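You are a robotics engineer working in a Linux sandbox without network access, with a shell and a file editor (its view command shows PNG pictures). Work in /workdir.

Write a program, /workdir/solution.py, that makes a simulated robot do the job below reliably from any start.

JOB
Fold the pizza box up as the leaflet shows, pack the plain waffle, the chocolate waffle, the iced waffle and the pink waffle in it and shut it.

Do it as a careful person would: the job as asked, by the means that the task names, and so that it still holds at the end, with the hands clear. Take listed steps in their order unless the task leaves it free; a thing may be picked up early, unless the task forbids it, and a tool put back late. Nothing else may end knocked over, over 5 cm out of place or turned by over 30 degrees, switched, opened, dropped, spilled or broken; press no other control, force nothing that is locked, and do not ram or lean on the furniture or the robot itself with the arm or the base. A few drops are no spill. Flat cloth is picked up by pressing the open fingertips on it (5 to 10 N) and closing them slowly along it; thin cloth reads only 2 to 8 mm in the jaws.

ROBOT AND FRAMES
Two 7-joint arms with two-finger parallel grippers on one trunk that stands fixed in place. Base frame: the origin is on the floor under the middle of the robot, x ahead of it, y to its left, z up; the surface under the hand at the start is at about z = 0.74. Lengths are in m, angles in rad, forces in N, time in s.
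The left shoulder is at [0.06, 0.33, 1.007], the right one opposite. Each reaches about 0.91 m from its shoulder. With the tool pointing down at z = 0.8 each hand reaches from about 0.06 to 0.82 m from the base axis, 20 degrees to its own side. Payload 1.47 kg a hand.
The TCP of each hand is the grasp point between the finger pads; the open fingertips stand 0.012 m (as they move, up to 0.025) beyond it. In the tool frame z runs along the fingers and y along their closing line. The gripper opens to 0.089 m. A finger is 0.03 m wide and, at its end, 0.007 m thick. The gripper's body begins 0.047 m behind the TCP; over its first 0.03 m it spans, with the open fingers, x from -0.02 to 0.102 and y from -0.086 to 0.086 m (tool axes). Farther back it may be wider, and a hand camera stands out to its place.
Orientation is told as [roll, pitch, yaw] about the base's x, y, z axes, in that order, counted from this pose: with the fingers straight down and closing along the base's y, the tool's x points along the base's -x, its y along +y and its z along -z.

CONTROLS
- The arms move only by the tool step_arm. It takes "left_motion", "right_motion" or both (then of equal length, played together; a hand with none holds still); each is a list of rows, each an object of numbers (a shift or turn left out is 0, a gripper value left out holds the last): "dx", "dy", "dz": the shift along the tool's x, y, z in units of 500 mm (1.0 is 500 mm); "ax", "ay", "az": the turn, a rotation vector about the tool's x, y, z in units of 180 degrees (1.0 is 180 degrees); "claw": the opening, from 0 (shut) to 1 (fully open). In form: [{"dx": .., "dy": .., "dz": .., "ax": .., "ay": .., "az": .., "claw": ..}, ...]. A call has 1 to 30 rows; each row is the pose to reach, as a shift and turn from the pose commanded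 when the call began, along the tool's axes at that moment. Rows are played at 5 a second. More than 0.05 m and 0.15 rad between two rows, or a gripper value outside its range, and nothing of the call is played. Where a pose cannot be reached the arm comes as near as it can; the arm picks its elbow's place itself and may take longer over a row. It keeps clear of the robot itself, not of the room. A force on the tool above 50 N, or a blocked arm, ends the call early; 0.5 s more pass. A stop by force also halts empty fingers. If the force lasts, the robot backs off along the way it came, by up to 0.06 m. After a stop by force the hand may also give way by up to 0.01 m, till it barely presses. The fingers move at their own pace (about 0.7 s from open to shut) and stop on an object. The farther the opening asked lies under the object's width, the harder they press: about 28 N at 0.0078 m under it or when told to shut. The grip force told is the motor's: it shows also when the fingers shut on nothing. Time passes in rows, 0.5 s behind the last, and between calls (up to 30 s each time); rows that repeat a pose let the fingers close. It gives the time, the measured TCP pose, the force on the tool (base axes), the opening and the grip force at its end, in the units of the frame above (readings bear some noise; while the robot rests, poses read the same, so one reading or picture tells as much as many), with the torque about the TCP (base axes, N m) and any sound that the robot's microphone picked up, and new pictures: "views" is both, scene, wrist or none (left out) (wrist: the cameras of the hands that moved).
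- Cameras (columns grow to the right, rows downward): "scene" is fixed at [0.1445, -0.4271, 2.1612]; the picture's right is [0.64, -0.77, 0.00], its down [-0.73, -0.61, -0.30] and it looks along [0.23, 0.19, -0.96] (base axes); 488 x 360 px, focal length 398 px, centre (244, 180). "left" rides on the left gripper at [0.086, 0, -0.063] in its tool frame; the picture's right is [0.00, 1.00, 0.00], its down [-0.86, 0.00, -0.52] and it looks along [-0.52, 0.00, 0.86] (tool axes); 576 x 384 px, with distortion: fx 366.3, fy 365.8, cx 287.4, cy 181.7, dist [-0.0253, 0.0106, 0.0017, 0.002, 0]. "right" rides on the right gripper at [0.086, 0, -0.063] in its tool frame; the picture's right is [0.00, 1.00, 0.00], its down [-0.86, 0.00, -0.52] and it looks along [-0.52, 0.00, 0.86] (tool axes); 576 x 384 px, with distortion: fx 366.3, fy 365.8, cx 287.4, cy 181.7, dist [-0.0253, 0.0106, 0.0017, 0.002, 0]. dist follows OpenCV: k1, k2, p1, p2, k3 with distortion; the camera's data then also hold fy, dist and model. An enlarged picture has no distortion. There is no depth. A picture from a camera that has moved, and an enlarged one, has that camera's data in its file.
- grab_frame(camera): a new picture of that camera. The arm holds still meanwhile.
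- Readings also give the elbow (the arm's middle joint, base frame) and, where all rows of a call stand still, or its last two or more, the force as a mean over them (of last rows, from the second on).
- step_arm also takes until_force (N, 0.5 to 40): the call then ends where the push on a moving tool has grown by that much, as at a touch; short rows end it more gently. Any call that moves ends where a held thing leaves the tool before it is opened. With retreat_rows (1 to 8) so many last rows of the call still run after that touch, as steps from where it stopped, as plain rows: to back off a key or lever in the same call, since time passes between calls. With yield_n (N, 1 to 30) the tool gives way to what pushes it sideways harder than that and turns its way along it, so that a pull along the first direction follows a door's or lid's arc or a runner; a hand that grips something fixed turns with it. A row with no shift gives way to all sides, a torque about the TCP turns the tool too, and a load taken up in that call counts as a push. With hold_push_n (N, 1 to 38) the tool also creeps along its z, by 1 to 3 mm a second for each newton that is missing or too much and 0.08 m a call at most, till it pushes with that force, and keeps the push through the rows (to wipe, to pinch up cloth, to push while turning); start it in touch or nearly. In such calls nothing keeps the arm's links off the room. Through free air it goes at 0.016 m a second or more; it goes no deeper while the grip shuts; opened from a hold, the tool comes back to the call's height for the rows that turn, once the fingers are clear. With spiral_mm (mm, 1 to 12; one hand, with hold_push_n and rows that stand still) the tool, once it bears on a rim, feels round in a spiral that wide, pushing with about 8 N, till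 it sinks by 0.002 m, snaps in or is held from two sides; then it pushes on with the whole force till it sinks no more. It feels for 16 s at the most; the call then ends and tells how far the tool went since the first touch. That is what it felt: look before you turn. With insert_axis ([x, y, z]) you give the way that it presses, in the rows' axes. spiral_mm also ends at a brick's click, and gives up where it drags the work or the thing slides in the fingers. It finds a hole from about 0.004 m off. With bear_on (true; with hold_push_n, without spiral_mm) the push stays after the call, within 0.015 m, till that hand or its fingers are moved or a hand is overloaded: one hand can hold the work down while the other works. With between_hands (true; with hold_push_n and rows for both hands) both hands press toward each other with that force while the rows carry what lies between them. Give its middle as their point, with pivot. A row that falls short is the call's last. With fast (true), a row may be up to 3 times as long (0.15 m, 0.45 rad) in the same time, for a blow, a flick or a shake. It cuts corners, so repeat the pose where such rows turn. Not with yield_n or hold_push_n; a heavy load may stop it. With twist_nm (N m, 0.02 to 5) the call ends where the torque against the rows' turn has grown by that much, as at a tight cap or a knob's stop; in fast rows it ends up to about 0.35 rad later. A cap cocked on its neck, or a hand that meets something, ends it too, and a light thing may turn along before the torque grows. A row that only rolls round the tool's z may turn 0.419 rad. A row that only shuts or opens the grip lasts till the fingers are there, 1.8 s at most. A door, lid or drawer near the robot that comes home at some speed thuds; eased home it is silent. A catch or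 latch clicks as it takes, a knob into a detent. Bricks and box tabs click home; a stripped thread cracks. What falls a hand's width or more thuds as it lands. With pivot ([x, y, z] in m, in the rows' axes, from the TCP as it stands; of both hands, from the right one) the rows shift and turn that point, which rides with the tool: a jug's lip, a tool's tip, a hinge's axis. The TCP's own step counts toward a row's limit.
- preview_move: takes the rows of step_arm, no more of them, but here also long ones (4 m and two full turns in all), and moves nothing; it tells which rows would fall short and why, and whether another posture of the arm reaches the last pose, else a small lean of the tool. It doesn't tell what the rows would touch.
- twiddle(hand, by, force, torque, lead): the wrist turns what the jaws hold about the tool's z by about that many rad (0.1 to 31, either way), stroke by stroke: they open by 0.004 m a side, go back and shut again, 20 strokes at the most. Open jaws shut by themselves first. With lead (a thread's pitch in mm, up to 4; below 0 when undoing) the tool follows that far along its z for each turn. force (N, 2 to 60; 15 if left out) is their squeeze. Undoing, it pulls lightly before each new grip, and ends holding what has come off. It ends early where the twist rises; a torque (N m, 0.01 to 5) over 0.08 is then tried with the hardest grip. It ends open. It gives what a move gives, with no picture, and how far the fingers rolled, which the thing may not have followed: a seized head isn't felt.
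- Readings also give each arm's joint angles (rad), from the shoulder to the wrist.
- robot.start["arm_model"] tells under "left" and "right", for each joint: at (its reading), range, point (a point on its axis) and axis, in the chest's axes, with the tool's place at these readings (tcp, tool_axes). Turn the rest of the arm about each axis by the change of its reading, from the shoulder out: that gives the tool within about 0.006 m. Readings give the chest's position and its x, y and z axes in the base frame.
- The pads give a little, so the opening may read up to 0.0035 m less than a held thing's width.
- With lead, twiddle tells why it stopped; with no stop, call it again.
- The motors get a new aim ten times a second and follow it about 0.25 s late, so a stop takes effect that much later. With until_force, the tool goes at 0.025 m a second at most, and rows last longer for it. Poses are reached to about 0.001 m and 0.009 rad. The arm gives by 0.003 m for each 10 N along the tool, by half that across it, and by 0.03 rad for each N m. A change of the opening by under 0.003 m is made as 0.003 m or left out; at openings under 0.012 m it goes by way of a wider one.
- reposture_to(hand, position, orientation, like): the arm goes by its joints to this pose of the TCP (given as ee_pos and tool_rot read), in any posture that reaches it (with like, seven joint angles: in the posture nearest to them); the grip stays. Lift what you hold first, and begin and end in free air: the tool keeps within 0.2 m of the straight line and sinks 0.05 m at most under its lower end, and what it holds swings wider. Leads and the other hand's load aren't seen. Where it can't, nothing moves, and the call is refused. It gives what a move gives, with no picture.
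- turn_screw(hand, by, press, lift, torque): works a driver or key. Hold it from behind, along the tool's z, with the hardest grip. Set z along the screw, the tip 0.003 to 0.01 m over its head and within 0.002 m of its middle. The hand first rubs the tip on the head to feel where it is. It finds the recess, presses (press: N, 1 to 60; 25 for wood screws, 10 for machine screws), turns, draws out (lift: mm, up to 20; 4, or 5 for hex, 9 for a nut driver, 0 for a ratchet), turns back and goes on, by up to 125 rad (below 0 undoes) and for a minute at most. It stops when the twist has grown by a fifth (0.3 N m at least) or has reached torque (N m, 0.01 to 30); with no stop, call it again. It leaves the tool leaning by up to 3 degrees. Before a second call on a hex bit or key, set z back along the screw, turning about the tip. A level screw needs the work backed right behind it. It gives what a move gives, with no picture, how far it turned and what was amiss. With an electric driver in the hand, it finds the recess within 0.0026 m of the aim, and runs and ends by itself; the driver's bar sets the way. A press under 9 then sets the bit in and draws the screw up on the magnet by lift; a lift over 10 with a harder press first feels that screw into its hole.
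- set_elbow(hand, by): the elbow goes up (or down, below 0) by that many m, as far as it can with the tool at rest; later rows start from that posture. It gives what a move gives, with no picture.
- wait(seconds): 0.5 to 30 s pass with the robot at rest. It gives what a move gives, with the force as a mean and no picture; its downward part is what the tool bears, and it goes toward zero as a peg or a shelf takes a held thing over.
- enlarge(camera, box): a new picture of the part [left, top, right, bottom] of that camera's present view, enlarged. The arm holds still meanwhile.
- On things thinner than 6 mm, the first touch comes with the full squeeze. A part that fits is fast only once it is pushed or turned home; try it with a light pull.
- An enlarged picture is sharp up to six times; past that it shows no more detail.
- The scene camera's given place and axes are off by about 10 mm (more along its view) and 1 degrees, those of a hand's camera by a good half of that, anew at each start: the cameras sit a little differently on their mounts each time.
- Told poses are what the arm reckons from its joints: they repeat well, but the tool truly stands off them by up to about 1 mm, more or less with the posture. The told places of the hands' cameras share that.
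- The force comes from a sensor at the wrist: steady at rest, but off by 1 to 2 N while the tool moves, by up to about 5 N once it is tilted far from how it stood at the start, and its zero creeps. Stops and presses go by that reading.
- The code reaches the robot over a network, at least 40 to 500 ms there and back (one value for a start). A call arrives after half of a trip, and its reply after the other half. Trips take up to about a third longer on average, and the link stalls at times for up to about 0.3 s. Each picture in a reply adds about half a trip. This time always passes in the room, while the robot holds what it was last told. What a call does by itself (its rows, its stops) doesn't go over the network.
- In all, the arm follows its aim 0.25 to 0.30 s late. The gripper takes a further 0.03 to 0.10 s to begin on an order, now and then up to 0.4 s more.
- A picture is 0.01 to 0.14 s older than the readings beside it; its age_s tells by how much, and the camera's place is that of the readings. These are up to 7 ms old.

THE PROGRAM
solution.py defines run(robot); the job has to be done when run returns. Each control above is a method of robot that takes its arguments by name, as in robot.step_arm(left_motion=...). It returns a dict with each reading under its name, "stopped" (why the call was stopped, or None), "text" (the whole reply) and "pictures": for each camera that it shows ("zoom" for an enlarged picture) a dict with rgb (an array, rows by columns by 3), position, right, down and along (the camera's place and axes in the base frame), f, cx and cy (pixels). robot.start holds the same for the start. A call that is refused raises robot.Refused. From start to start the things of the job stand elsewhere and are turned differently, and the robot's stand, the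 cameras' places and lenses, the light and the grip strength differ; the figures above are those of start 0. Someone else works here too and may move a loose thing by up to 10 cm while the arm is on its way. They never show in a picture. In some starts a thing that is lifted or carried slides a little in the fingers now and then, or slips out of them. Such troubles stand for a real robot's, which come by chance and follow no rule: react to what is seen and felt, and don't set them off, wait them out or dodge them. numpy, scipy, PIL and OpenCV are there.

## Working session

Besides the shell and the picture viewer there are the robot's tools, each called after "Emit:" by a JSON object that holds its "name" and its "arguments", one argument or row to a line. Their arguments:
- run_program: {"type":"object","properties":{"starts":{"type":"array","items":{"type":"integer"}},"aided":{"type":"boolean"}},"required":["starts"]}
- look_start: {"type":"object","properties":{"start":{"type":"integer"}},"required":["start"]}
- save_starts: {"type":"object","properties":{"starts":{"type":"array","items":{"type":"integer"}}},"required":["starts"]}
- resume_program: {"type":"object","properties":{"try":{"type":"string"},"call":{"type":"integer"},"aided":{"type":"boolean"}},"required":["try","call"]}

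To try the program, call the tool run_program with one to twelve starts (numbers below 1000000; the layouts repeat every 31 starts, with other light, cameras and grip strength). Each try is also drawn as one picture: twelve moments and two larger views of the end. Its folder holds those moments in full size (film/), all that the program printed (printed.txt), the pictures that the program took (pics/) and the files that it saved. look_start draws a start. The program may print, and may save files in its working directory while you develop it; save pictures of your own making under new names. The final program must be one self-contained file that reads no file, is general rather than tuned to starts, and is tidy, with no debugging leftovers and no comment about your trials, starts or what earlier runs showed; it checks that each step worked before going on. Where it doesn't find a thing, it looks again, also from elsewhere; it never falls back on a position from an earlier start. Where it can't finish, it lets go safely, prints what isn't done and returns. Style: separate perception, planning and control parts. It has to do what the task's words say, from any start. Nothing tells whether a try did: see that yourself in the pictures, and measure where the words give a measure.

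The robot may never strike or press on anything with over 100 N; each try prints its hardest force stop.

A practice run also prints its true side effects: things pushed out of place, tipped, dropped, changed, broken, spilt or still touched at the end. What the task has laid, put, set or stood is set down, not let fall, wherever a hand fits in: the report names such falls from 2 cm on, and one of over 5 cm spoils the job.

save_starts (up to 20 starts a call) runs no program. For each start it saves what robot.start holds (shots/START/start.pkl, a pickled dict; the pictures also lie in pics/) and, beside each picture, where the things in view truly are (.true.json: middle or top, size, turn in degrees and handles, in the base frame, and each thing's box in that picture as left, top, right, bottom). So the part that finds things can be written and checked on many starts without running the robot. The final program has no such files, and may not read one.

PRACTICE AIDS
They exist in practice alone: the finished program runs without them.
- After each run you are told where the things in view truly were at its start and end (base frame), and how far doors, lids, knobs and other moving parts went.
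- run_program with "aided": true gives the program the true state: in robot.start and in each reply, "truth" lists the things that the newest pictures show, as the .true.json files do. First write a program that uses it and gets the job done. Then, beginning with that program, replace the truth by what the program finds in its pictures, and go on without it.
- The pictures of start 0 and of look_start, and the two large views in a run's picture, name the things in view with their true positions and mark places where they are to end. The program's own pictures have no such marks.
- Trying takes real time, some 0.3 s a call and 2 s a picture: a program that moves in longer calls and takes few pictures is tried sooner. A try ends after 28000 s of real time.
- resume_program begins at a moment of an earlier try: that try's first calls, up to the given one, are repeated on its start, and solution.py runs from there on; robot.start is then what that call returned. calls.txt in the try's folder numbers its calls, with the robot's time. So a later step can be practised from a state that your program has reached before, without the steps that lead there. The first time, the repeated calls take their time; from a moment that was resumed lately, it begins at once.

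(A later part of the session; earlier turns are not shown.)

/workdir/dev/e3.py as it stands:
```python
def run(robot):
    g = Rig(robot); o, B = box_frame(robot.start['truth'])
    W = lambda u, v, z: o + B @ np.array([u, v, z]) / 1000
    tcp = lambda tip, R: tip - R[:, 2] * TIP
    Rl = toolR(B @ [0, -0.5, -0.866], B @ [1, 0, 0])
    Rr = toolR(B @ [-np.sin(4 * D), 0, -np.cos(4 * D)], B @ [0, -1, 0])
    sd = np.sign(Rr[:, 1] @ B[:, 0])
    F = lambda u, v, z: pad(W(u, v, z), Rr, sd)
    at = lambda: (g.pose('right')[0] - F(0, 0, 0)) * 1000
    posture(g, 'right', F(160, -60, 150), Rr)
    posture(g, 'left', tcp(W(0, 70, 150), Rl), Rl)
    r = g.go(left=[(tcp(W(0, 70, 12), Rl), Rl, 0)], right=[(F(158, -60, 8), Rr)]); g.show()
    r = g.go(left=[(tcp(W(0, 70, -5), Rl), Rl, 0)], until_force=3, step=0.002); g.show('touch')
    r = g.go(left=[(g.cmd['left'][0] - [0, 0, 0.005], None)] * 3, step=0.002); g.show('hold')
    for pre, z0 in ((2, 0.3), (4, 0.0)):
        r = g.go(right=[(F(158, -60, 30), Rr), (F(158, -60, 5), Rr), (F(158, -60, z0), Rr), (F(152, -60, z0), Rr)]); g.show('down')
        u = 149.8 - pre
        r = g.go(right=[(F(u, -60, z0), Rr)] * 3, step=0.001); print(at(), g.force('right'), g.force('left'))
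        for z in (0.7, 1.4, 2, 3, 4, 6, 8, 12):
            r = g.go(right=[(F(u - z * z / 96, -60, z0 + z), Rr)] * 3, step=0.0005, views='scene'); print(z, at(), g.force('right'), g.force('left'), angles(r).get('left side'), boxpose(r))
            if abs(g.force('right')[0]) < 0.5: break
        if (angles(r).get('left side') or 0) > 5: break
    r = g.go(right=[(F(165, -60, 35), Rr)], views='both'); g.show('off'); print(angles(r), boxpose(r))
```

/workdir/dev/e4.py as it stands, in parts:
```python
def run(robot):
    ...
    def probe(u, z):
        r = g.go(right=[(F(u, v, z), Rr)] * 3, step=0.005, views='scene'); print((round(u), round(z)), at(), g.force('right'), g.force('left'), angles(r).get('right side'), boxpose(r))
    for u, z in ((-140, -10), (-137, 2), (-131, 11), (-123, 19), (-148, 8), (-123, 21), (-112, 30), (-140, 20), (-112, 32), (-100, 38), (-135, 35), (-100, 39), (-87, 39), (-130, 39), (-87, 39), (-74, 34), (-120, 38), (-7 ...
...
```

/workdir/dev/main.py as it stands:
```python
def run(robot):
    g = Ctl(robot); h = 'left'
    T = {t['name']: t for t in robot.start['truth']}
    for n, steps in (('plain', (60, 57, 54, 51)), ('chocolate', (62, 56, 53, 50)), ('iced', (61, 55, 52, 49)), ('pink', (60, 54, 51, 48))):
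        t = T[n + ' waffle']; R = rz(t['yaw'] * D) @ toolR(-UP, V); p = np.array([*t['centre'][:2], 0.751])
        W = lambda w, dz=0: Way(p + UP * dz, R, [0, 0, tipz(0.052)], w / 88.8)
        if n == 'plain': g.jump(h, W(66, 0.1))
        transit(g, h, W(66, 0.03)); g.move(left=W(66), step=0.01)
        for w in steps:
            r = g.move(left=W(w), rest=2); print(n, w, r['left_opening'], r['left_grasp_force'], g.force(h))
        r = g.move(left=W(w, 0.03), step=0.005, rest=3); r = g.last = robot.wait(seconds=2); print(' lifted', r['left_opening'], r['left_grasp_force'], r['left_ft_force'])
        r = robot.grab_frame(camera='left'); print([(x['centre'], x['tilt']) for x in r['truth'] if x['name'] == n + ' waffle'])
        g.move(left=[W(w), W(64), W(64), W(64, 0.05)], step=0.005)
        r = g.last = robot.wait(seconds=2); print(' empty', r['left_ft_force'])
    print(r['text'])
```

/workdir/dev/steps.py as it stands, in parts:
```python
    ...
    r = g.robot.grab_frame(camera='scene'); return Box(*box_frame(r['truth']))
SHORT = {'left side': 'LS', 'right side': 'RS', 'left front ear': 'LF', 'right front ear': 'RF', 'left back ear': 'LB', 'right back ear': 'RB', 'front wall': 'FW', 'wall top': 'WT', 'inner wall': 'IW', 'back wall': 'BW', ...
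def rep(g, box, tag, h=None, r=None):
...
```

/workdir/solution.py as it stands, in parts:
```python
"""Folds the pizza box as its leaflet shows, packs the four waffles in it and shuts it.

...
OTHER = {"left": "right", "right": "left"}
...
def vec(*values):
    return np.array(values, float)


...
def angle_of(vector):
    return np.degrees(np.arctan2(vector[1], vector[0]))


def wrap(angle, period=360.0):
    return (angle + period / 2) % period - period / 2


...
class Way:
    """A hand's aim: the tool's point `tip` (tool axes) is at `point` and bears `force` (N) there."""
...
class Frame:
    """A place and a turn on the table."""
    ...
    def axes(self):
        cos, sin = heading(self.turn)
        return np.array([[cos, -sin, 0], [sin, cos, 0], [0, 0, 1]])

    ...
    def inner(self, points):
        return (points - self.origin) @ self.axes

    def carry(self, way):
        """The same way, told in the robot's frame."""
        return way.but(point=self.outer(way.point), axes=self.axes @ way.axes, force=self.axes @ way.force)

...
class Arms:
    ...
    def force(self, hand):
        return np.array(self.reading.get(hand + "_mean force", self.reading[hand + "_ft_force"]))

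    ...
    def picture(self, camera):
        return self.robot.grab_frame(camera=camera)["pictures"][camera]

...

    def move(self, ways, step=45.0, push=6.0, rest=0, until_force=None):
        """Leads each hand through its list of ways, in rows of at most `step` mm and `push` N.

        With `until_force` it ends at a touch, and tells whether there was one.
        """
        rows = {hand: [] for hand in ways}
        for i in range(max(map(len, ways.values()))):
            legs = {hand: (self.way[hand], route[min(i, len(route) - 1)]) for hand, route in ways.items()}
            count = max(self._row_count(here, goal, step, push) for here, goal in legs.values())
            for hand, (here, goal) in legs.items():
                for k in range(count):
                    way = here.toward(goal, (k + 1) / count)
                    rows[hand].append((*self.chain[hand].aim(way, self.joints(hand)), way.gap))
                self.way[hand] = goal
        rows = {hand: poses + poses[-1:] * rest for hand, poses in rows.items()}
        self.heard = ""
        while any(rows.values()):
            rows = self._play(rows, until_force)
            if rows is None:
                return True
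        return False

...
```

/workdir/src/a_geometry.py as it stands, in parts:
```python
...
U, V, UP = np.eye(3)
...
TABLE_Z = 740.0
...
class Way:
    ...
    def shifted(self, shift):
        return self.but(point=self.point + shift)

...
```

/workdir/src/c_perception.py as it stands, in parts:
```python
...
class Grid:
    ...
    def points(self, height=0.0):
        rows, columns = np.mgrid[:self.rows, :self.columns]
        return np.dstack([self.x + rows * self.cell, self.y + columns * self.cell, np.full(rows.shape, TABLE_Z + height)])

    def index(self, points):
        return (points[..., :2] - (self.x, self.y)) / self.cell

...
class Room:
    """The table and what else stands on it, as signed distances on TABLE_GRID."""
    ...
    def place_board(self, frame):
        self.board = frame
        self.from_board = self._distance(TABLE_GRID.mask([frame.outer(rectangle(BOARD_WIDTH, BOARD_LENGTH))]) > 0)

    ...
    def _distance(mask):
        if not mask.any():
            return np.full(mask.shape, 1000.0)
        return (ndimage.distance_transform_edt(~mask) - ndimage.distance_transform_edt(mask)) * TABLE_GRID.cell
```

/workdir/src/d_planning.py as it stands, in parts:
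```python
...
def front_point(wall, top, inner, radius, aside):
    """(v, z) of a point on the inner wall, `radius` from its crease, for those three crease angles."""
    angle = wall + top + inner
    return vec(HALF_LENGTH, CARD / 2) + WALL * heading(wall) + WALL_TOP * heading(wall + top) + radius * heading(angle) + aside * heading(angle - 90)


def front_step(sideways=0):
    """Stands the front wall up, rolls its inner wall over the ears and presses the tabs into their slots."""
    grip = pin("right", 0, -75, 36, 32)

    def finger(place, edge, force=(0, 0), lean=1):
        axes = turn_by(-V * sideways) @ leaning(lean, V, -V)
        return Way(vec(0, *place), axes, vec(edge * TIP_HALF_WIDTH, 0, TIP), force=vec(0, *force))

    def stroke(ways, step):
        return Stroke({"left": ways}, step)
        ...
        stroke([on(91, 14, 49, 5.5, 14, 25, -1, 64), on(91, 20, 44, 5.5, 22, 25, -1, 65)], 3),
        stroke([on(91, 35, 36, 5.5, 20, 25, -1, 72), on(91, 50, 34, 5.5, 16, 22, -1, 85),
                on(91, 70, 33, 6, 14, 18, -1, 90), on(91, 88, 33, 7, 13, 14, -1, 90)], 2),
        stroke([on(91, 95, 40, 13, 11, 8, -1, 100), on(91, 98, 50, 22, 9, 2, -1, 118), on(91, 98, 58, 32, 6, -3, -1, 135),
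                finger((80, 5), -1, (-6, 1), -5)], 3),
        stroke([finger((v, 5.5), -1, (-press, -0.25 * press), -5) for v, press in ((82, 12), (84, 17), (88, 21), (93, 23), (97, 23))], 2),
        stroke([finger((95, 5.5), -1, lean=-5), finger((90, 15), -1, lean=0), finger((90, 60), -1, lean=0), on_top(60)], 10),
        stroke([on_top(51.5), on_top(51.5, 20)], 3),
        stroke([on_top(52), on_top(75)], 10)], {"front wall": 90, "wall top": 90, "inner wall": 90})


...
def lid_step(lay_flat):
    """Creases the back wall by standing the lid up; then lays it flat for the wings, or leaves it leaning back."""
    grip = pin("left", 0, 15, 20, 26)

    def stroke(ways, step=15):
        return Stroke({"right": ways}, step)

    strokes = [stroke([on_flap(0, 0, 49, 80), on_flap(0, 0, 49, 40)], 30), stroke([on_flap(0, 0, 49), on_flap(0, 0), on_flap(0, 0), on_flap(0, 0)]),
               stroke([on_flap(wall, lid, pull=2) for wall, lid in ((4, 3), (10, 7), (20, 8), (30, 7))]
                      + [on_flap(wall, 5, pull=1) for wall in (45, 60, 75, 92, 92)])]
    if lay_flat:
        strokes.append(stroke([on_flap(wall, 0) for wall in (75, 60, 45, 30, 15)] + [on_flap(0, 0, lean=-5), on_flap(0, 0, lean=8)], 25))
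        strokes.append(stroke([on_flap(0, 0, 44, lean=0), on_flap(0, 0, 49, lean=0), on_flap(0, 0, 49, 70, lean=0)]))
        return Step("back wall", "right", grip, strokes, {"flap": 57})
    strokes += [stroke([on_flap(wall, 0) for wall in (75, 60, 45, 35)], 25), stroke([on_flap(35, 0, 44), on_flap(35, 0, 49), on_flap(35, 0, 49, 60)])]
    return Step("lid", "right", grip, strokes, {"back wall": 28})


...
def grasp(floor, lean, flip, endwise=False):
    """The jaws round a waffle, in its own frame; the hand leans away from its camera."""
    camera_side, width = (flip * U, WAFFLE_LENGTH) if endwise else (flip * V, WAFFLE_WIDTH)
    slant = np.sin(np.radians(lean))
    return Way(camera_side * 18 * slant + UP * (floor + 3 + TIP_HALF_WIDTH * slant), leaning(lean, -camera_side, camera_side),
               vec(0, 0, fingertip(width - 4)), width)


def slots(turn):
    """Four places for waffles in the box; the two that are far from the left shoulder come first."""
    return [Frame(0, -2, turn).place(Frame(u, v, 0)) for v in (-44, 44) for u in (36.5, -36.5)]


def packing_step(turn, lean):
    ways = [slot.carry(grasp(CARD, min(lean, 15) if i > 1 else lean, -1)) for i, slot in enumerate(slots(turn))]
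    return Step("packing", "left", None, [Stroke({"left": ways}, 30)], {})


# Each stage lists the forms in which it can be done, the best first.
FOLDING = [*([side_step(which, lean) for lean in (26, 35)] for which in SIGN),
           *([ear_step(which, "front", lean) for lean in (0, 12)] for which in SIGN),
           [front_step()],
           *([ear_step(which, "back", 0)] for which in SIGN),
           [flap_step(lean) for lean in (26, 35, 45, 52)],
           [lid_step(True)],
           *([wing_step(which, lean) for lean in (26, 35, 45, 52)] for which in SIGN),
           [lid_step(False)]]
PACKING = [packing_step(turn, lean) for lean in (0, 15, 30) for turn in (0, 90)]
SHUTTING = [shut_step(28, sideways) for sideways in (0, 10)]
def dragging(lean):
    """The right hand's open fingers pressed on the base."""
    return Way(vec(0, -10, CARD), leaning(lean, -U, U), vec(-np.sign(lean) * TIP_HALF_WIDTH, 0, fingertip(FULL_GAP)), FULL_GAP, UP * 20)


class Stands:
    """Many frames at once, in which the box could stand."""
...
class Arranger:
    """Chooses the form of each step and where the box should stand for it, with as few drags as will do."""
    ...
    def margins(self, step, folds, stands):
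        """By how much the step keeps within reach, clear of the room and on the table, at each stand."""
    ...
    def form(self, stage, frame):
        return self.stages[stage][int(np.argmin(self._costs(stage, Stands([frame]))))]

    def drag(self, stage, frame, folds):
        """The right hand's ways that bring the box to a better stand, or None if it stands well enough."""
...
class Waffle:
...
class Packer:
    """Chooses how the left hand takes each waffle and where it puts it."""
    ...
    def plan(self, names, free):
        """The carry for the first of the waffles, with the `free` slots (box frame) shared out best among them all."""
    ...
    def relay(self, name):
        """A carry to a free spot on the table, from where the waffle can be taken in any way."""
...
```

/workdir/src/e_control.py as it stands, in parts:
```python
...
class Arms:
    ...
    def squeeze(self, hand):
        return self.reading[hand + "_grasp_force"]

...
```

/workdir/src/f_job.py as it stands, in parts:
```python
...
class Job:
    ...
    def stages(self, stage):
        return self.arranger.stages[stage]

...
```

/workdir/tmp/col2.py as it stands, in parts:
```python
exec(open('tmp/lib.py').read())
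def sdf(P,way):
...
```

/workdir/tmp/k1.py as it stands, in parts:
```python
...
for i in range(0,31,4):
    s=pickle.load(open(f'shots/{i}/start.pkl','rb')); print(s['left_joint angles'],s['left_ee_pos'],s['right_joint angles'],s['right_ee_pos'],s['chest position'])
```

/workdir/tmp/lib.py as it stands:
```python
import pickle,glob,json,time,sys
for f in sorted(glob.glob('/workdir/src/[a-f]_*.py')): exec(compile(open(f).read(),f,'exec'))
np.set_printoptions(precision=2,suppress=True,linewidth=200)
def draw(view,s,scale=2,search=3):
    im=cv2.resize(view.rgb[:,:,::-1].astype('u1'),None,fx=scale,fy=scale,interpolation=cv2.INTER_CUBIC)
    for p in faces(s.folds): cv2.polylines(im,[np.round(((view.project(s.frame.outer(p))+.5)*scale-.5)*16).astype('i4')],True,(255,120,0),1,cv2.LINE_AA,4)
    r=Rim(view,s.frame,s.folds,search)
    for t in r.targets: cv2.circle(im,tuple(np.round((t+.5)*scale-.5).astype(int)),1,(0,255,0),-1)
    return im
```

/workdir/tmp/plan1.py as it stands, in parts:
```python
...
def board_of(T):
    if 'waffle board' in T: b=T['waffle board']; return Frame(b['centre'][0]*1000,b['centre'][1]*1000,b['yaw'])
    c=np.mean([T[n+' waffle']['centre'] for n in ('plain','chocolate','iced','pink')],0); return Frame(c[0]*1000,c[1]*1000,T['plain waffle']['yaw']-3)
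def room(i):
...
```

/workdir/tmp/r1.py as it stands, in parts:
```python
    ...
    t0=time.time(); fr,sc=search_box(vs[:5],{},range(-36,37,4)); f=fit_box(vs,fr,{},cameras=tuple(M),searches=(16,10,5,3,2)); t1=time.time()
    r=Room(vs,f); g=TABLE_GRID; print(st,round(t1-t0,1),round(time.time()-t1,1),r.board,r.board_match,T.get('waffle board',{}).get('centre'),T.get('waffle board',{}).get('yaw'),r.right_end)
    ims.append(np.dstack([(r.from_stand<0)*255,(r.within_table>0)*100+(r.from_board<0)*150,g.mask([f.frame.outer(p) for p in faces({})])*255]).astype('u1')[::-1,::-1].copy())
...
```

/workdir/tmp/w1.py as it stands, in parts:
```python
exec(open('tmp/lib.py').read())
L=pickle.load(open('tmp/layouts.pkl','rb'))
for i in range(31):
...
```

```bash
cd /workdir && sed -i 's/side_step(which, lean) for lean in (26, 35)/side_step(which, lean) for lean in (30, 36)/; s/wing_step(which, lean) for lean in (26, 35, 45, 52)/wing_step(which, lean) for lean in (30, 36, 45, 52)/' src/d_planning.py && cat > src/x_debug.py <<'E'


import pickle as _pickle, traceback as _tb, glob as _glob, os as _os, time as _time
_log = open('log.txt', 'w'); _print = print
def log(*a):
    _print(*a, file=_log); _log.flush()
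def print(*a):
    _print(*a); log('!!', *a)
np.set_printoptions(precision=1, suppress=True, linewidth=200)
SHORT = {'left side': 'fS', 'right side': 'nS', 'left front ear': 'fF', 'right front ear': 'nF', 'left back ear': 'fB', 'right back ear': 'nB', 'front wall': 'FW', 'wall top': 'WT', 'inner wall': 'IW', 'back wall': 'BW', 'lid': 'LID', 'left lid wing': 'fW', 'right lid wing': 'nW', 'lid flap': 'FL'}
class Spy:
    def __init__(s, robot, n=0): s.robot, s.start, s.Refused, s.n, s.t, s.truth, s.last = robot, robot.start, robot.Refused, n, 0, {}, {}
    def __getattr__(s, name):
        def call(**kw):
            s.n += 1
            r = getattr(s.robot, name)(**kw); s.t = r.get('time_s', s.t); s.last = r
            s.truth.update({t['name']: t for t in r.get('truth') or []})
            for line in r['text'].splitlines():
                if re.search('reach|leant|heard|left the tool|stopp|blocked|slid|slip', line) and not ('until_force' in kw and 'reach' not in line and 'leant' not in line): log(f'   #{s.n} note:', line[:200])
            return r
        return call
    def angles(s):
        return ' '.join(f'{v}={s.truth["pizza box " + k]["now"]:.0f}' for k, v in SHORT.items() if 'pizza box ' + k in s.truth and abs(s.truth['pizza box ' + k]['now']) > 1.5)
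    def frame(s, name='pizza box'):
        if name not in s.truth: return None
        b = s.truth[name]; return Frame(b['centre'][0] * 1000, b['centre'][1] * 1000, wrap(b['yaw'] - 180 * (name == 'pizza box')))
def _v(f): return vec(f.x, f.y, f.turn)
def _err(f, t, period=360): return '' if t is None else np.r_[t.inner(f.origin)[:2], wrap(f.turn - t.turn, period)]
_fit = fit_box
def fit_box(views, *a, **k):
    s = _fit(views, *a, **k)
    log(f'  #{SPY.n} fit', '+'.join(v.camera for v in views[:2]), _v(s.frame), f'agr {s.agreement:.2f} doubt {s.doubt:.1f} err', _err(s.frame, SPY.frame())); return s
_Job = Job
class Job(_Job):
    def save(s, tag):
        log(f'== {tag} call {SPY.n} t={SPY.t:.0f}', SPY.angles())
        if s.room: _pickle.dump(dict(tag=tag, n=SPY.n, mounts=s.mounts, folds=s.folds, box=_v(s.box), room={k: v for k, v in s.room.__dict__.items() if k != 'board'}, board=_v(s.room.board),
                          way={h: w.__dict__ for h, w in s.arms.way.items()}, sent=s.arms.sent, pos=s.arms.reading['left_ee_pos'] + s.arms.reading['right_ee_pos']), open(f'state_{tag}.pkl', 'wb'))
    def fold(s, stage): s.save(stage); _Job.fold(s, stage)
    def pack(s): s.save(12); _Job.pack(s)
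    def shut(s): s.save(13); _Job.shut(s); s.save(14)
    def took(s, step, views):
        ok = _Job.took(s, step, views); log('  took', step.name, ok, getattr(s, 'angle', None), '|', SPY.angles()); return ok
    def press(s, hand, grip):
        _Job.press(s, hand, grip); log(f'  #{SPY.n} press', hand, round(grip.force[2]), s.box.axes.T @ s.arms.force(hand))
    def play(s, step, grip=None):
        move = s.arms.move; stage = [f for f in s.arranger.stages if any(x is step for x in f)][0]
        log('  play', step.name, 'form', [x is step for x in stage].index(True), 'margin', s.arranger.margins(step, s.folds, Stands([s.box])))
        def spy(ways, *a, **k):
            r = move(ways, *a, **k)
            if k.get('push'):
                if VERBOSE: SPY.grab_frame(camera='scene')
                h = step.worker if step.worker in ways else OTHER[step.worker]; B = s.box.axes.T
                if VERBOSE or ways[h][-1].force.any(): log(f'    #{SPY.n}', np.round(B @ ways[h][-1].force), np.round(B @ s.arms.force(h)), np.round(B @ s.arms.force(OTHER[h])), _err(SPY.frame(), s.box) if SPY.frame() else '', SPY.angles())
            return r
        s.arms.move = spy
        try: _Job.play(s, step, grip)
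        finally: s.arms.move = move
    def spot(s, name, view, near, reach, floor=None):
        w = _Job.spot(s, name, view, near, reach, floor); t = SPY.truth.get(name + ' waffle', {})
        log(f'  #{SPY.n} spot', name, np.round(np.array(s.scores, float) * 100), *([_v(w.frame), w.floor, 'err', _err(w.frame, SPY.frame(name + ' waffle'), 180)] if w else []), t.get('centre'), t.get('tilt')); return w
    def take(s, name, carry):
        log('  take', name, carry.lean, carry.flip, carry.endwise, s.box.inner(carry.goal.frame.origin))
        g = _Job.take(s, name, carry); log('   gap', g, s.arms.reading['left_opening'], s.arms.squeeze('left')); return g
VERBOSE = False; RESUME = None; UNTIL = 99
_run = run
def run(robot):
    global SPY
    SPY = Spy(robot)
    try:
        if not RESUME: return _run(SPY)
        st = _pickle.load(open(RESUME, 'rb')); SPY.n = st['n']
        SPY.start = {**_pickle.load(open('/workdir/shots/0/start.pkl', 'rb')), 'pictures': {}}
        job = Job(SPY); job.arms.reading = robot.start
        job.mounts.update(st['mounts']); job.folds = st['folds']; job.box = Frame(*st['box'])
        job.room = Room.__new__(Room); job.room.__dict__.update(st['room']); job.room.board = Frame(*st['board'])
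        job.arms.way = {h: Way(**w) for h, w in st['way'].items()}; job.arms.sent = st['sent']
        job.arranger = Arranger(job.room, [*FOLDING, PACKING, SHUTTING])
        for stage in range(st['tag'], min(UNTIL + 1, 12)): job.fold(stage)
        if st['tag'] <= 12 <= UNTIL: job.pack()
        if UNTIL >= 13: job.shut()
    except Exception:
        log(_tb.format_exc()[-900:])
    finally:
        log('end', SPY.t, SPY.angles())
E
cat > b.sh <<'E'
#!/bin/bash
# usage: b.sh [python statements appended]
cd /workdir; cat src/[a-f]_*.py src/x_debug.py > solution.py; for a in "$@"; do echo "$a" >> solution.py; done; python3 -m py_compile solution.py
E
cat > tmp/plan2.py <<'E'
exec(open('tmp/lib.py').read())
L=pickle.load(open('tmp/layouts.pkl','rb')); g=TABLE_GRID
def board_of(T):
    if 'waffle board' in T: b=T['waffle board']; return Frame(b['centre'][0]*1000,b['centre'][1]*1000,b['yaw'])
    c=np.mean([T[n+' waffle']['centre'] for n in WAFFLES],0); return Frame(c[0]*1000,c[1]*1000,T['plain waffle']['yaw']-3)
def room(i):
    l=L[i]; r=Room.__new__(Room); r.place_board(board_of(l['T']))
    lab,n=ndimage.label(l['things']&(r.from_board>24)); X=g.points()[...,0]
    k=max(range(1,n+1),key=lambda k:(lab==k).sum()*(X[lab==k].mean()>l['edge'][0]+350))
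    r.from_stand=Room._distance(np.maximum.accumulate(lab==k,axis=0)); r.right_end=l['end'] if i not in (2,8,12,10,7,6,9) else min(l['end'],-700)
    P=g.points(); r.within_table=-Room._distance((P[...,0]>np.mean(l['edge'])-2)&(P[...,0]<np.mean(l['edge'])+700)&(P[...,1]>r.right_end)&(P[...,1]<300)); return r
for i in map(int,sys.argv[1:]):
    t0=time.time(); r=room(i); A=Arranger(r,[*FOLDING,PACKING,SHUTTING]); t=f'{time.time()-t0:.0f}s'; f=Frame(*L[i]['box'])
    for s in range(14):
        w=A.drag(s,f,A.folds[s])
        if w:
            turn=wrap(angle_of(w[-1].axes[:,1])-angle_of(dragging(0).axes[:,1])); f=Frame(*(w[-1].point-Frame(0,0,turn).axes@dragging(0).point)[:2],turn); t+=f' ->({f.x:.0f},{f.y:.0f},{f.turn:.0f})'
        st=A.form(s,f); k=[x is st for x in A.stages[s]].index(True); m=A.margins(st,A.folds[s],Stands([f]))[0]; t+=f' {min(m,99):.0f}'+"'"*k
    W={n:Waffle(Frame(w['centre'][0]*1000,w['centre'][1]*1000,w['yaw']),8) for n in WAFFLES for w in [L[i]['T'][n+' waffle']]}
    t0=time.time(); P=Packer(r,f,W); pl=[P.plan(WAFFLES,slots(k)) for k in (0,90)]; t+=f' | {[round(float(p[0]),1) for p in pl]} {time.time()-t0:.0f}s'
    if min(p[0] for p in pl)>=20:
        for n in WAFFLES:
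            try: c=P.relay(n); t+=f' {c.lean}{"L" if c.endwise else "W"}'
            except Trouble as e: t+=f' {e}'
    print(i,t,flush=True)
E
(python3 tmp/plan2.py $(seq 0 15) > tmp/o1.txt 2>&1 & python3 tmp/plan2.py $(seq 16 30) > tmp/o2.txt 2>&1; wait); cat tmp/o1.txt tmp/o2.txt; df -h /workdir | tail -1
```

```text
0 4s 34 ->(505,-220,7) 24 18' 39 21 ->(377,40,21) 25 25 25 25 25 15 25 ->(361,160,-28) -114''''' ->(393,160,-7) 15 | [5.5, 0.0] 0s
1 4s ->(413,-400,35) 32 21 ->(381,-320,28) 36 26 21 51 32 ->(317,-180,21) 19 29 29 17 29 ->(301,160,-35) -104''''' ->(333,-20,0) 17 | [5.5, 0.0] 0s
2 4s ->(481,-120,0) 16 26 22 45 20 43 28 26' 21 13 13 21 ->(449,160,-21) -136''''' ->(497,-80,-28) 19 | [5.5, 0.0] 0s
3 3s ->(517,-240,35) 13 13 13 13 13 13 13 ->(501,-140,14) 13''' 13 13''' 13''' 13 ->(501,160,-21) -151''''' ->(501,-160,-21) 10' | [5.5, 0.7] 0s
4 3s ->(473,-140,0) 8 0 17 23 9 27 14 15' 77 5' 12' 77 ->(409,160,-28) -125''''' ->(425,-20,7) 19 | [5.5, 0.0] 0s
5 3s ->(541,-80,-7) 11 13 13' 13 13 13 13 13' 13 13 13 13 ->(541,160,-21) -166''''' 13 | [45.3, 42.8] 0s there is no free spot for the plain waffle there is no free spot for the chocolate waffle there is no free spot for the iced waffle there is no free spot for the pink waffle
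6 5s ->(517,-280,28) 29 29 23' 18 ->(517,-240,35) 16 29 29 ->(501,-160,-7) 13''' 13 13''' 5'' 13 ->(501,160,-21) -151''''' ->(517,-180,-28) 2' | [7.3, 1.7] 0s
7 4s ->(489,-100,0) 36 43 26 45 45 45 43 13 45 24 16 45 ->(457,160,-21) -138''''' ->(489,20,-21) 19 | [5.5, 0.0] 0s
8 4s ->(481,-180,14) 12 14 23 24 22 8 24 ->(369,-140,21) 29 29 28 29 29 ->(353,160,-28) -113''''' ->(353,160,0) 13 | [5.5, 0.0] 0s
9 6s ->(513,-80,0) 15 29 16 29 29 29 29 14 29 24 24 29 ->(497,160,-21) -150''''' ->(529,160,-21) 17 | [84.6, 80.0] 0s there is no free spot for the plain waffle there is no free spot for the chocolate waffle there is no free spot for the iced waffle there is no free spot for the pink waffle
10 4s ->(517,-120,0) 17 16 16' 19 9 29 29 19'' 29 19'' 19'' 29 ->(501,160,-21) -151''''' ->(597,-80,-21) 16' | [6.6, 1.3] 0s
11 4s ->(473,-80,14) 19 17 21 21 19 29 29 23 29 12 29 29 ->(457,160,-21) -138''''' ->(473,-100,-21) 19 | [5.5, 0.0] 0s
12 6s ->(485,-100,7) 35 37 38 39 8 45 45 32' 41 15 16 41 ->(453,160,-21) -137''''' ->(549,-40,-21) 16 | [5.5, 0.0] 0s
13 5s 10 14 ->(517,-140,-7) 16' 21 21 29 29 20''' 29 20''' 15''' 29 ->(501,160,-21) -151''''' ->(533,160,-21) 19 | [44.6, 40.0] 0s there is no free spot for the plain waffle there is no free spot for the chocolate waffle there is no free spot for the iced waffle there is no free spot for the pink waffle
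14 3s ->(501,-220,28) 32 16 21 35 35 43 61 ->(485,-100,0) 16 16 16 12 16 ->(453,160,-21) -137''''' ->(453,-120,0) 12 | [5.5, 0.0] 0s
15 4s ->(517,-160,21) 24 24 24 28 28 29 29 ->(517,-60,0) 26 27 29 29 27 ->(501,160,-21) -151''''' ->(501,-20,-21) -4 | [5.5, 0.0] 0s
16 4s 15 63 ->(485,-80,7) 35 37 37 45 45 23 45 34 16 45 ->(453,160,-21) -137''''' ->(453,120,14) 13 | [5.5, 1.3] 0s
17 4s ->(381,-140,-35) 20 13 ->(365,-280,35) 23 23 23 23 20 ->(301,-200,21) 13' 13 12 13 13 ->(301,160,-35) -104''''' ->(333,160,0) 19 | [5.5, 0.0] 0s
18 4s ->(509,-220,14) 29 29 29' 29 22 29 29 ->(509,-100,0) 24' 24 24' 24' 24 ->(493,160,-21) -149''''' ->(509,-120,-28) 10 | [5.5, 0.0] 0s
19 4s 10 ->(521,-240,21) 29 26' 29 11 29 29 ->(505,-60,14) 13 13 13 13 13 ->(505,160,-21) -153''''' ->(505,-40,7) 13 | [5.8, 3.0] 0s
20 4s 21 ->(493,-200,14) 20 19' 39 39 ->(477,-120,0) 23 25 26' 26 16 9 26 ->(365,120,-35) -119''''' ->(381,100,7) 16 | [5.5, 0.7] 0s
21 4s 48 24 63' 65 26 65 51 18' 65 20' 0 65 ->(453,160,-21) -137''''' ->(581,20,-21) 18 | [5.5, 0.0] 0s
22 4s ->(485,-80,7) 45 45 45 45 31 45 45 23 45 20 16 45 ->(453,160,-21) -137''''' ->(469,80,7) 19 | [5.5, 0.0] 0s
23 4s 12 24 41 41 24 19 45 ->(421,-120,21) 18 29 20 29 29 ->(405,160,-28) -123''''' ->(533,-60,-28) 19 | [5.5, 0.0] 0s
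24 4s ->(421,-40,14) 29 18 29 29 29 29 23 29 29 19 18 29 ->(405,160,-28) -123''''' ->(421,80,7) 19 | [5.5, 0.0] 0s
25 4s ->(525,-120,-7) 29 29 22' 29 9 29 29 20'' 29 20'' 18'' 29 ->(509,160,-21) -154''''' ->(509,-40,-21) 10 | [5.5, 0.0] 0s
26 4s ->(489,-260,21) 20 11 36' 41 15 31 45 ->(473,-140,0) 15' 24 17' 12' 24 ->(457,160,-21) -138''''' ->(505,-160,-35) 15' | [5.5, 1.1] 0s
27 3s ->(409,-400,35) 15 15 ->(393,-320,28) 28 23 16 31 42 ->(361,-180,14) 29' 29 15 15 29 ->(345,160,-28) -111''''' ->(361,-140,7) 16 | [5.5, 0.0] 0s
28 3s ->(533,-180,28) 16 26 19 26 26 15 41 ->(517,-80,0) 16' 16 16 16 16 ->(501,160,-21) -151''''' ->(501,-80,0) 13 | [5.5, 1.3] 0s
29 4s ->(521,-160,21) 15 25 20 29 29 29 29 ->(521,-80,0) 24' 24 19 19 24 ->(505,160,-28) -155''''' ->(505,-60,-14) 13 | [5.7, 5.7] 0s
30 3s 32 ->(485,-140,0) 16 16' 16 8 31 26 23'' 93 17'' 23'' 93 ->(421,160,-28) -128''''' ->(405,160,-7) 12 | [5.5, 0.2] 0s
/dev/vda        252G  1.6G   80G   2% /
```

```bash
cd /workdir && python3 - <<'E'
s=open('src/d_planning.py').read()
s=s.replace('''    ways = [slot.carry(grasp(CARD, min(lean, 15) if i > 1 else lean, -1)) for i, slot in enumerate(slots(turn))]''','''    ways = [slot.carry(grasp(CARD, min(lean, 10) if i > 1 else lean, -1)).shifted(-UP * TABLE_Z) for i, slot in enumerate(slots(turn))]''')
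s=s.replace("for lean in (0, 15, 30) for turn in (0, 90)]","for lean in (0, 10, 20) for turn in (0, 90)]")
open('src/d_planning.py','w').write(s)
s=open('tmp/plan2.py').read()
s=s.replace("""t+=f' {min(m,99):.0f}'+"'"*k""","""t+=f' {min(m,99):.0f}'+"'"*k
        if s==12: fp=f""").replace("Packer(r,f,W)","Packer(r,fp,W)")
open('tmp/plan2.py','w').write(s)
E
(python3 tmp/plan2.py 0 3 5 6 9 > tmp/o1.txt 2>&1 & python3 tmp/plan2.py 13 15 19 26 29 > tmp/o2.txt 2>&1; wait); cat tmp/o1.txt tmp/o2.txt
```

```text
0 3s 34 ->(473,-180,14) 6 17 17 17 19 34 ->(393,-140,14) 21 45 19 20 45 45 21 | [5.5, 0.0] 0s
3 4s ->(517,-240,35) 13 13 13 13 13 13 13 ->(501,-140,14) 13''' 13 13''' 13''' 13 13'' ->(501,-160,-21) 10' | [5.5, 0.5] 0s
5 5s ->(557,-160,-7) 16 29 ->(557,-60,-7) 18' 29 29 29 29 28' 16 18 18 16 19 29' | [44.9, 42.8] 0s 38L 20W 20L 0W
6 4s ->(517,-280,28) 29 29 23' 18 ->(517,-240,35) 16 29 29 ->(501,-160,-7) 13''' 13 13''' 5'' 13 13'' ->(517,-180,-28) 2' | [5.5, 0.7] 0s
9 4s ->(513,-60,0) 13 29 22 29 29 29 29 29 29 29 29 29 29 22 | [84.2, 80.0] 0s 45L 20L 45L 20L
13 4s 10 14 ->(517,-140,14) 16 29 29 29 29 ->(533,-40,7) 20 30 26 16 30 30 15 | [44.2, 40.0] 0s 30L 0W 20L 0W
15 4s ->(517,-160,21) 24 24 24 28 28 29 29 ->(517,-60,0) 26 27 29 29 27 29 ->(517,-20,-21) -4 | [5.5, 0.0] 0s
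19 4s 10 ->(521,-240,21) 29 26' 29 11 29 29 ->(505,-60,14) 13 13 13 13 13 13 13 | [5.8, 3.0] 0s
26 4s ->(489,-260,21) 20 11 36' 41 15 31 45 ->(473,-140,0) 15' 24 17' 12' 24 22 ->(505,-160,-35) 15' | [5.5, 0.0] 0s
29 4s ->(521,-160,21) 15 25 20 29 29 29 29 ->(521,-80,0) 24' 24 19 19 24 24 24' | [5.7, 5.7] 0s
```

```bash
cd /workdir && ./b.sh
```

```text
(no output)
```

Emit:
{"name": "run_program", "arguments": {
  "starts": [21,9],
  "aided": true
}}

```text
start 21: the program ran to its end; ended at 652 s after 274 calls; force stops 0; side effects: none; picture: runs/063_start21/film.png
truly, at the start (base frame, m): pizza box middle [0.503, -0.113, 0.741], turned 180.0 degrees; plain waffle middle [0.554, 0.261, 0.757], turned 6.0 degrees; pizza box inside top [0.503, -0.115, 0.743], turned 180.0 degrees; chocolate waffle middle [0.466, 0.256, 0.757], turned 1.0 degrees; iced waffle middle [0.547, 0.386, 0.757], turned -1.0 degrees; pink waffle middle [0.459, 0.381, 0.757], turned 5.0 degrees; pizza box right front ear middle [0.378, 0.02, 0.741], turned to -0.0 degrees (shut 90.0, open 0.0); waffle board middle [0.506, 0.321, 0.744], turned 3.0 degrees; pizza box right side middle [0.378, -0.113, 0.741], turned to 0.0 degrees (shut 90.0, open 0.0); pizza box front wall middle [0.503, 0.018, 0.741], turned to -0.0 degrees (shut 90.0, open 0.0); pizza box wall top middle [0.503, 0.045, 0.741], turned to 0.0 degrees (shut 90.0, open 0.0); pizza box inner wall middle [0.503, 0.072, 0.741], turned to 0.0 degrees (shut 90.0, open 0.0); pizza box right back ear middle [0.378, -0.243, 0.741], turned to 0.0 degrees (shut 90.0, open 0.0); pizza box back wall middle [0.503, -0.244, 0.741], turned to -0.0 degrees (shut 90.0, open 0.0); pizza box left front ear middle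 [0.629, 0.02, 0.741], turned to -0.0 degrees (shut 90.0, open 0.0); pizza box left side middle [0.629, -0.113, 0.741], turned to 0.0 degrees (shut 90.0, open 0.0)
truly, at the end (base frame, m): pizza box middle [0.5, -0.112, 0.741], turned -179.0 degrees; plain waffle middle [0.544, -0.078, 0.752], turned 91.0 degrees; pizza box inside top [0.5, -0.114, 0.743], turned -179.0 degrees; chocolate waffle middle [0.466, 0.256, 0.757], turned 1.0 degrees; iced waffle middle [0.547, 0.386, 0.757], turned -1.0 degrees; pizza box wall top middle [0.498, -0.009, 0.79], turned to 85.7 degrees (shut 90.0, open 0.0); pizza box lid flap middle [0.505, -0.447, 0.875], turned to 48.2 degrees (shut 90.0, open 0.0); pizza box left side middle [0.601, -0.111, 0.766], turned to 89.9 degrees (shut 90.0, open 0.0); pizza box left front ear middle [0.571, -0.008, 0.766], turned to 89.6 degrees (shut 90.0, open 0.0); pizza box right lid wing middle [0.409, -0.347, 0.828], turned to 96.8 degrees (shut 90.0, open 0.0); pizza box inner wall middle [0.498, -0.012, 0.766], turned to 93.5 degrees (shut 90.0, open 0.0); pizza box front wall middle [0.498, -0.005, 0.766], turned to 89.4 degrees (shut 90.0, open 0.0); pizza box lid middle [0.503, -0.352, 0.81], turned to -1.1 degrees (shut 90.0, open 0.0); pizza box left back ear middle [0.576, -0.215, 0.766], turned to 88.8 degrees (shut 90.0, open 0.0); pizza box right front ear middle [0.426, -0.01, 0.766], turned to 89.6 degrees (shut 90.0, open 0.0); pizza box left lid wing middle [0.597, -0.345, 0.828], turned to 98.9 degrees (shut 90.0, open 0.0)
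truly, parts that move: pizza box right front ear turns from 90 (shut) to 0 (open) degrees: -0 at the start, -78.9 to 164.8 on the way, 89.6 at the end; pizza box right side turns from 90 (shut) to 0 (open) degrees: 0 at the start, 0 to 162 on the way, 89.8 at the end; pizza box front wall turns from 90 (shut) to 0 (open) degrees: -0 at the start, -0 to 90.7 on the way, 89.4 at the end; pizza box wall top turns from 90 (shut) to 0 (open) degrees: 0 at the start, 0 to 96.8 on the way, 85.7 at the end; pizza box inner wall turns from 90 (shut) to 0 (open) degrees: 0 at the start, 0 to 108 on the way, 93.5 at the end; pizza box right back ear turns from 90 (shut) to 0 (open) degrees: 0 at the start, -78.9 to 170.3 on the way, 88.6 at the end; pizza box back wall turns from 90 (shut) to 0 (open) degrees: -0 at the start, -0 to 90.5 on the way, 28 at the end; pizza box left front ear turns from 90 (shut) to 0 (open) degrees: -0 at the start, -78.9 to 166.2 on the way, 89.6 at the end
trying again: a move fell short: out of reach
not done: a move fell short: out of reach

start 9: the program ran to its end; ended at 670 s after 310 calls; force stops 0; side effects: none; picture: runs/063_start9/film.png
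truly, at the start (base frame, m): pizza box middle [0.61, -0.249, 0.741], turned -175.0 degrees; plain waffle middle [0.855, 0.036, 0.757], turned -14.0 degrees; pizza box inside top [0.61, -0.251, 0.743], turned -175.0 degrees; chocolate waffle middle [0.771, 0.062, 0.757], turned -19.0 degrees; iced waffle middle [0.892, 0.156, 0.757], turned -21.0 degrees; pink waffle middle [0.808, 0.182, 0.757], turned -15.0 degrees; pizza box right side middle [0.484, -0.26, 0.741], turned to 0.0 degrees (shut 90.0, open 0.0); pizza box right front ear middle [0.473, -0.128, 0.741], turned to -0.0 degrees (shut 90.0, open 0.0); waffle board middle [0.831, 0.109, 0.744], turned -17.0 degrees; pizza box inner wall middle [0.594, -0.065, 0.741], turned to 0.0 degrees (shut 90.0, open 0.0); pizza box right back ear middle [0.496, -0.39, 0.741], turned to 0.0 degrees (shut 90.0, open 0.0); pizza box wall top middle [0.596, -0.092, 0.741], turned to 0.0 degrees (shut 90.0, open 0.0); pizza box front wall middle [0.598, -0.119, 0.741], turned to -0.0 degrees (shut 90.0, open 0.0); pizza box back wall middle [0.621, -0.38, 0.741], turned to -0.0 degrees (shut 90.0, open 0.0); pizza box left front ear middle [0.723, -0.107, 0.741], turned to -0.0 degrees (shut 90.0, open 0.0)
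truly, at the end (base frame, m): pizza box middle [0.515, -0.061, 0.741], turned -178.0 degrees; plain waffle middle [0.855, 0.036, 0.757], turned -14.0 degrees; pizza box inside top [0.515, -0.062, 0.743], turned -178.0 degrees; chocolate waffle middle [0.771, 0.062, 0.757], turned -19.0 degrees; iced waffle middle [0.892, 0.156, 0.757], turned -21.0 degrees; pink waffle middle [0.808, 0.182, 0.757], turned -15.0 degrees; pizza box lid flap middle [0.526, -0.432, 0.756], turned to 47.3 degrees (shut 90.0, open 0.0); pizza box right lid wing middle [0.407, -0.324, 0.742], turned to 0.3 degrees (shut 90.0, open 0.0); pizza box lid middle [0.523, -0.317, 0.742], turned to -1.7 degrees (shut 90.0, open 0.0); pizza box right back ear middle [0.444, -0.167, 0.765], turned to 87.7 degrees (shut 90.0, open 0.0); pizza box left lid wing middle [0.617, -0.317, 0.761], turned to 97.9 degrees (shut 90.0, open 0.0)
truly, parts that move: pizza box right side turns from 90 (shut) to 0 (open) degrees: 0 at the start, 0 to 161.8 on the way, 90 at the end; pizza box right front ear turns from 90 (shut) to 0 (open) degrees: -0 at the start, -78.9 to 162.5 on the way, 89.6 at the end; pizza box inner wall turns from 90 (shut) to 0 (open) degrees: 0 at the start, 0 to 106.9 on the way, 92.7 at the end; pizza box right back ear turns from 90 (shut) to 0 (open) degrees: 0 at the start, -78.9 to 170 on the way, 87.7 at the end; pizza box wall top turns from 90 (shut) to 0 (open) degrees: 0 at the start, 0 to 97 on the way, 86.4 at the end; pizza box front wall turns from 90 (shut) to 0 (open) degrees: -0 at the start, -0 to 90.8 on the way, 89.4 at the end; pizza box back wall turns from 90 (shut) to 0 (open) degrees: -0 at the start, -0 to 86.8 on the way, 1.5 at the end; pizza box left front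 ear turns from 90 (shut) to 0 (open) degrees: -0 at the start, -78.9 to 166.1 on the way, 89.6 at the end
not done: the near wing won't fold
```

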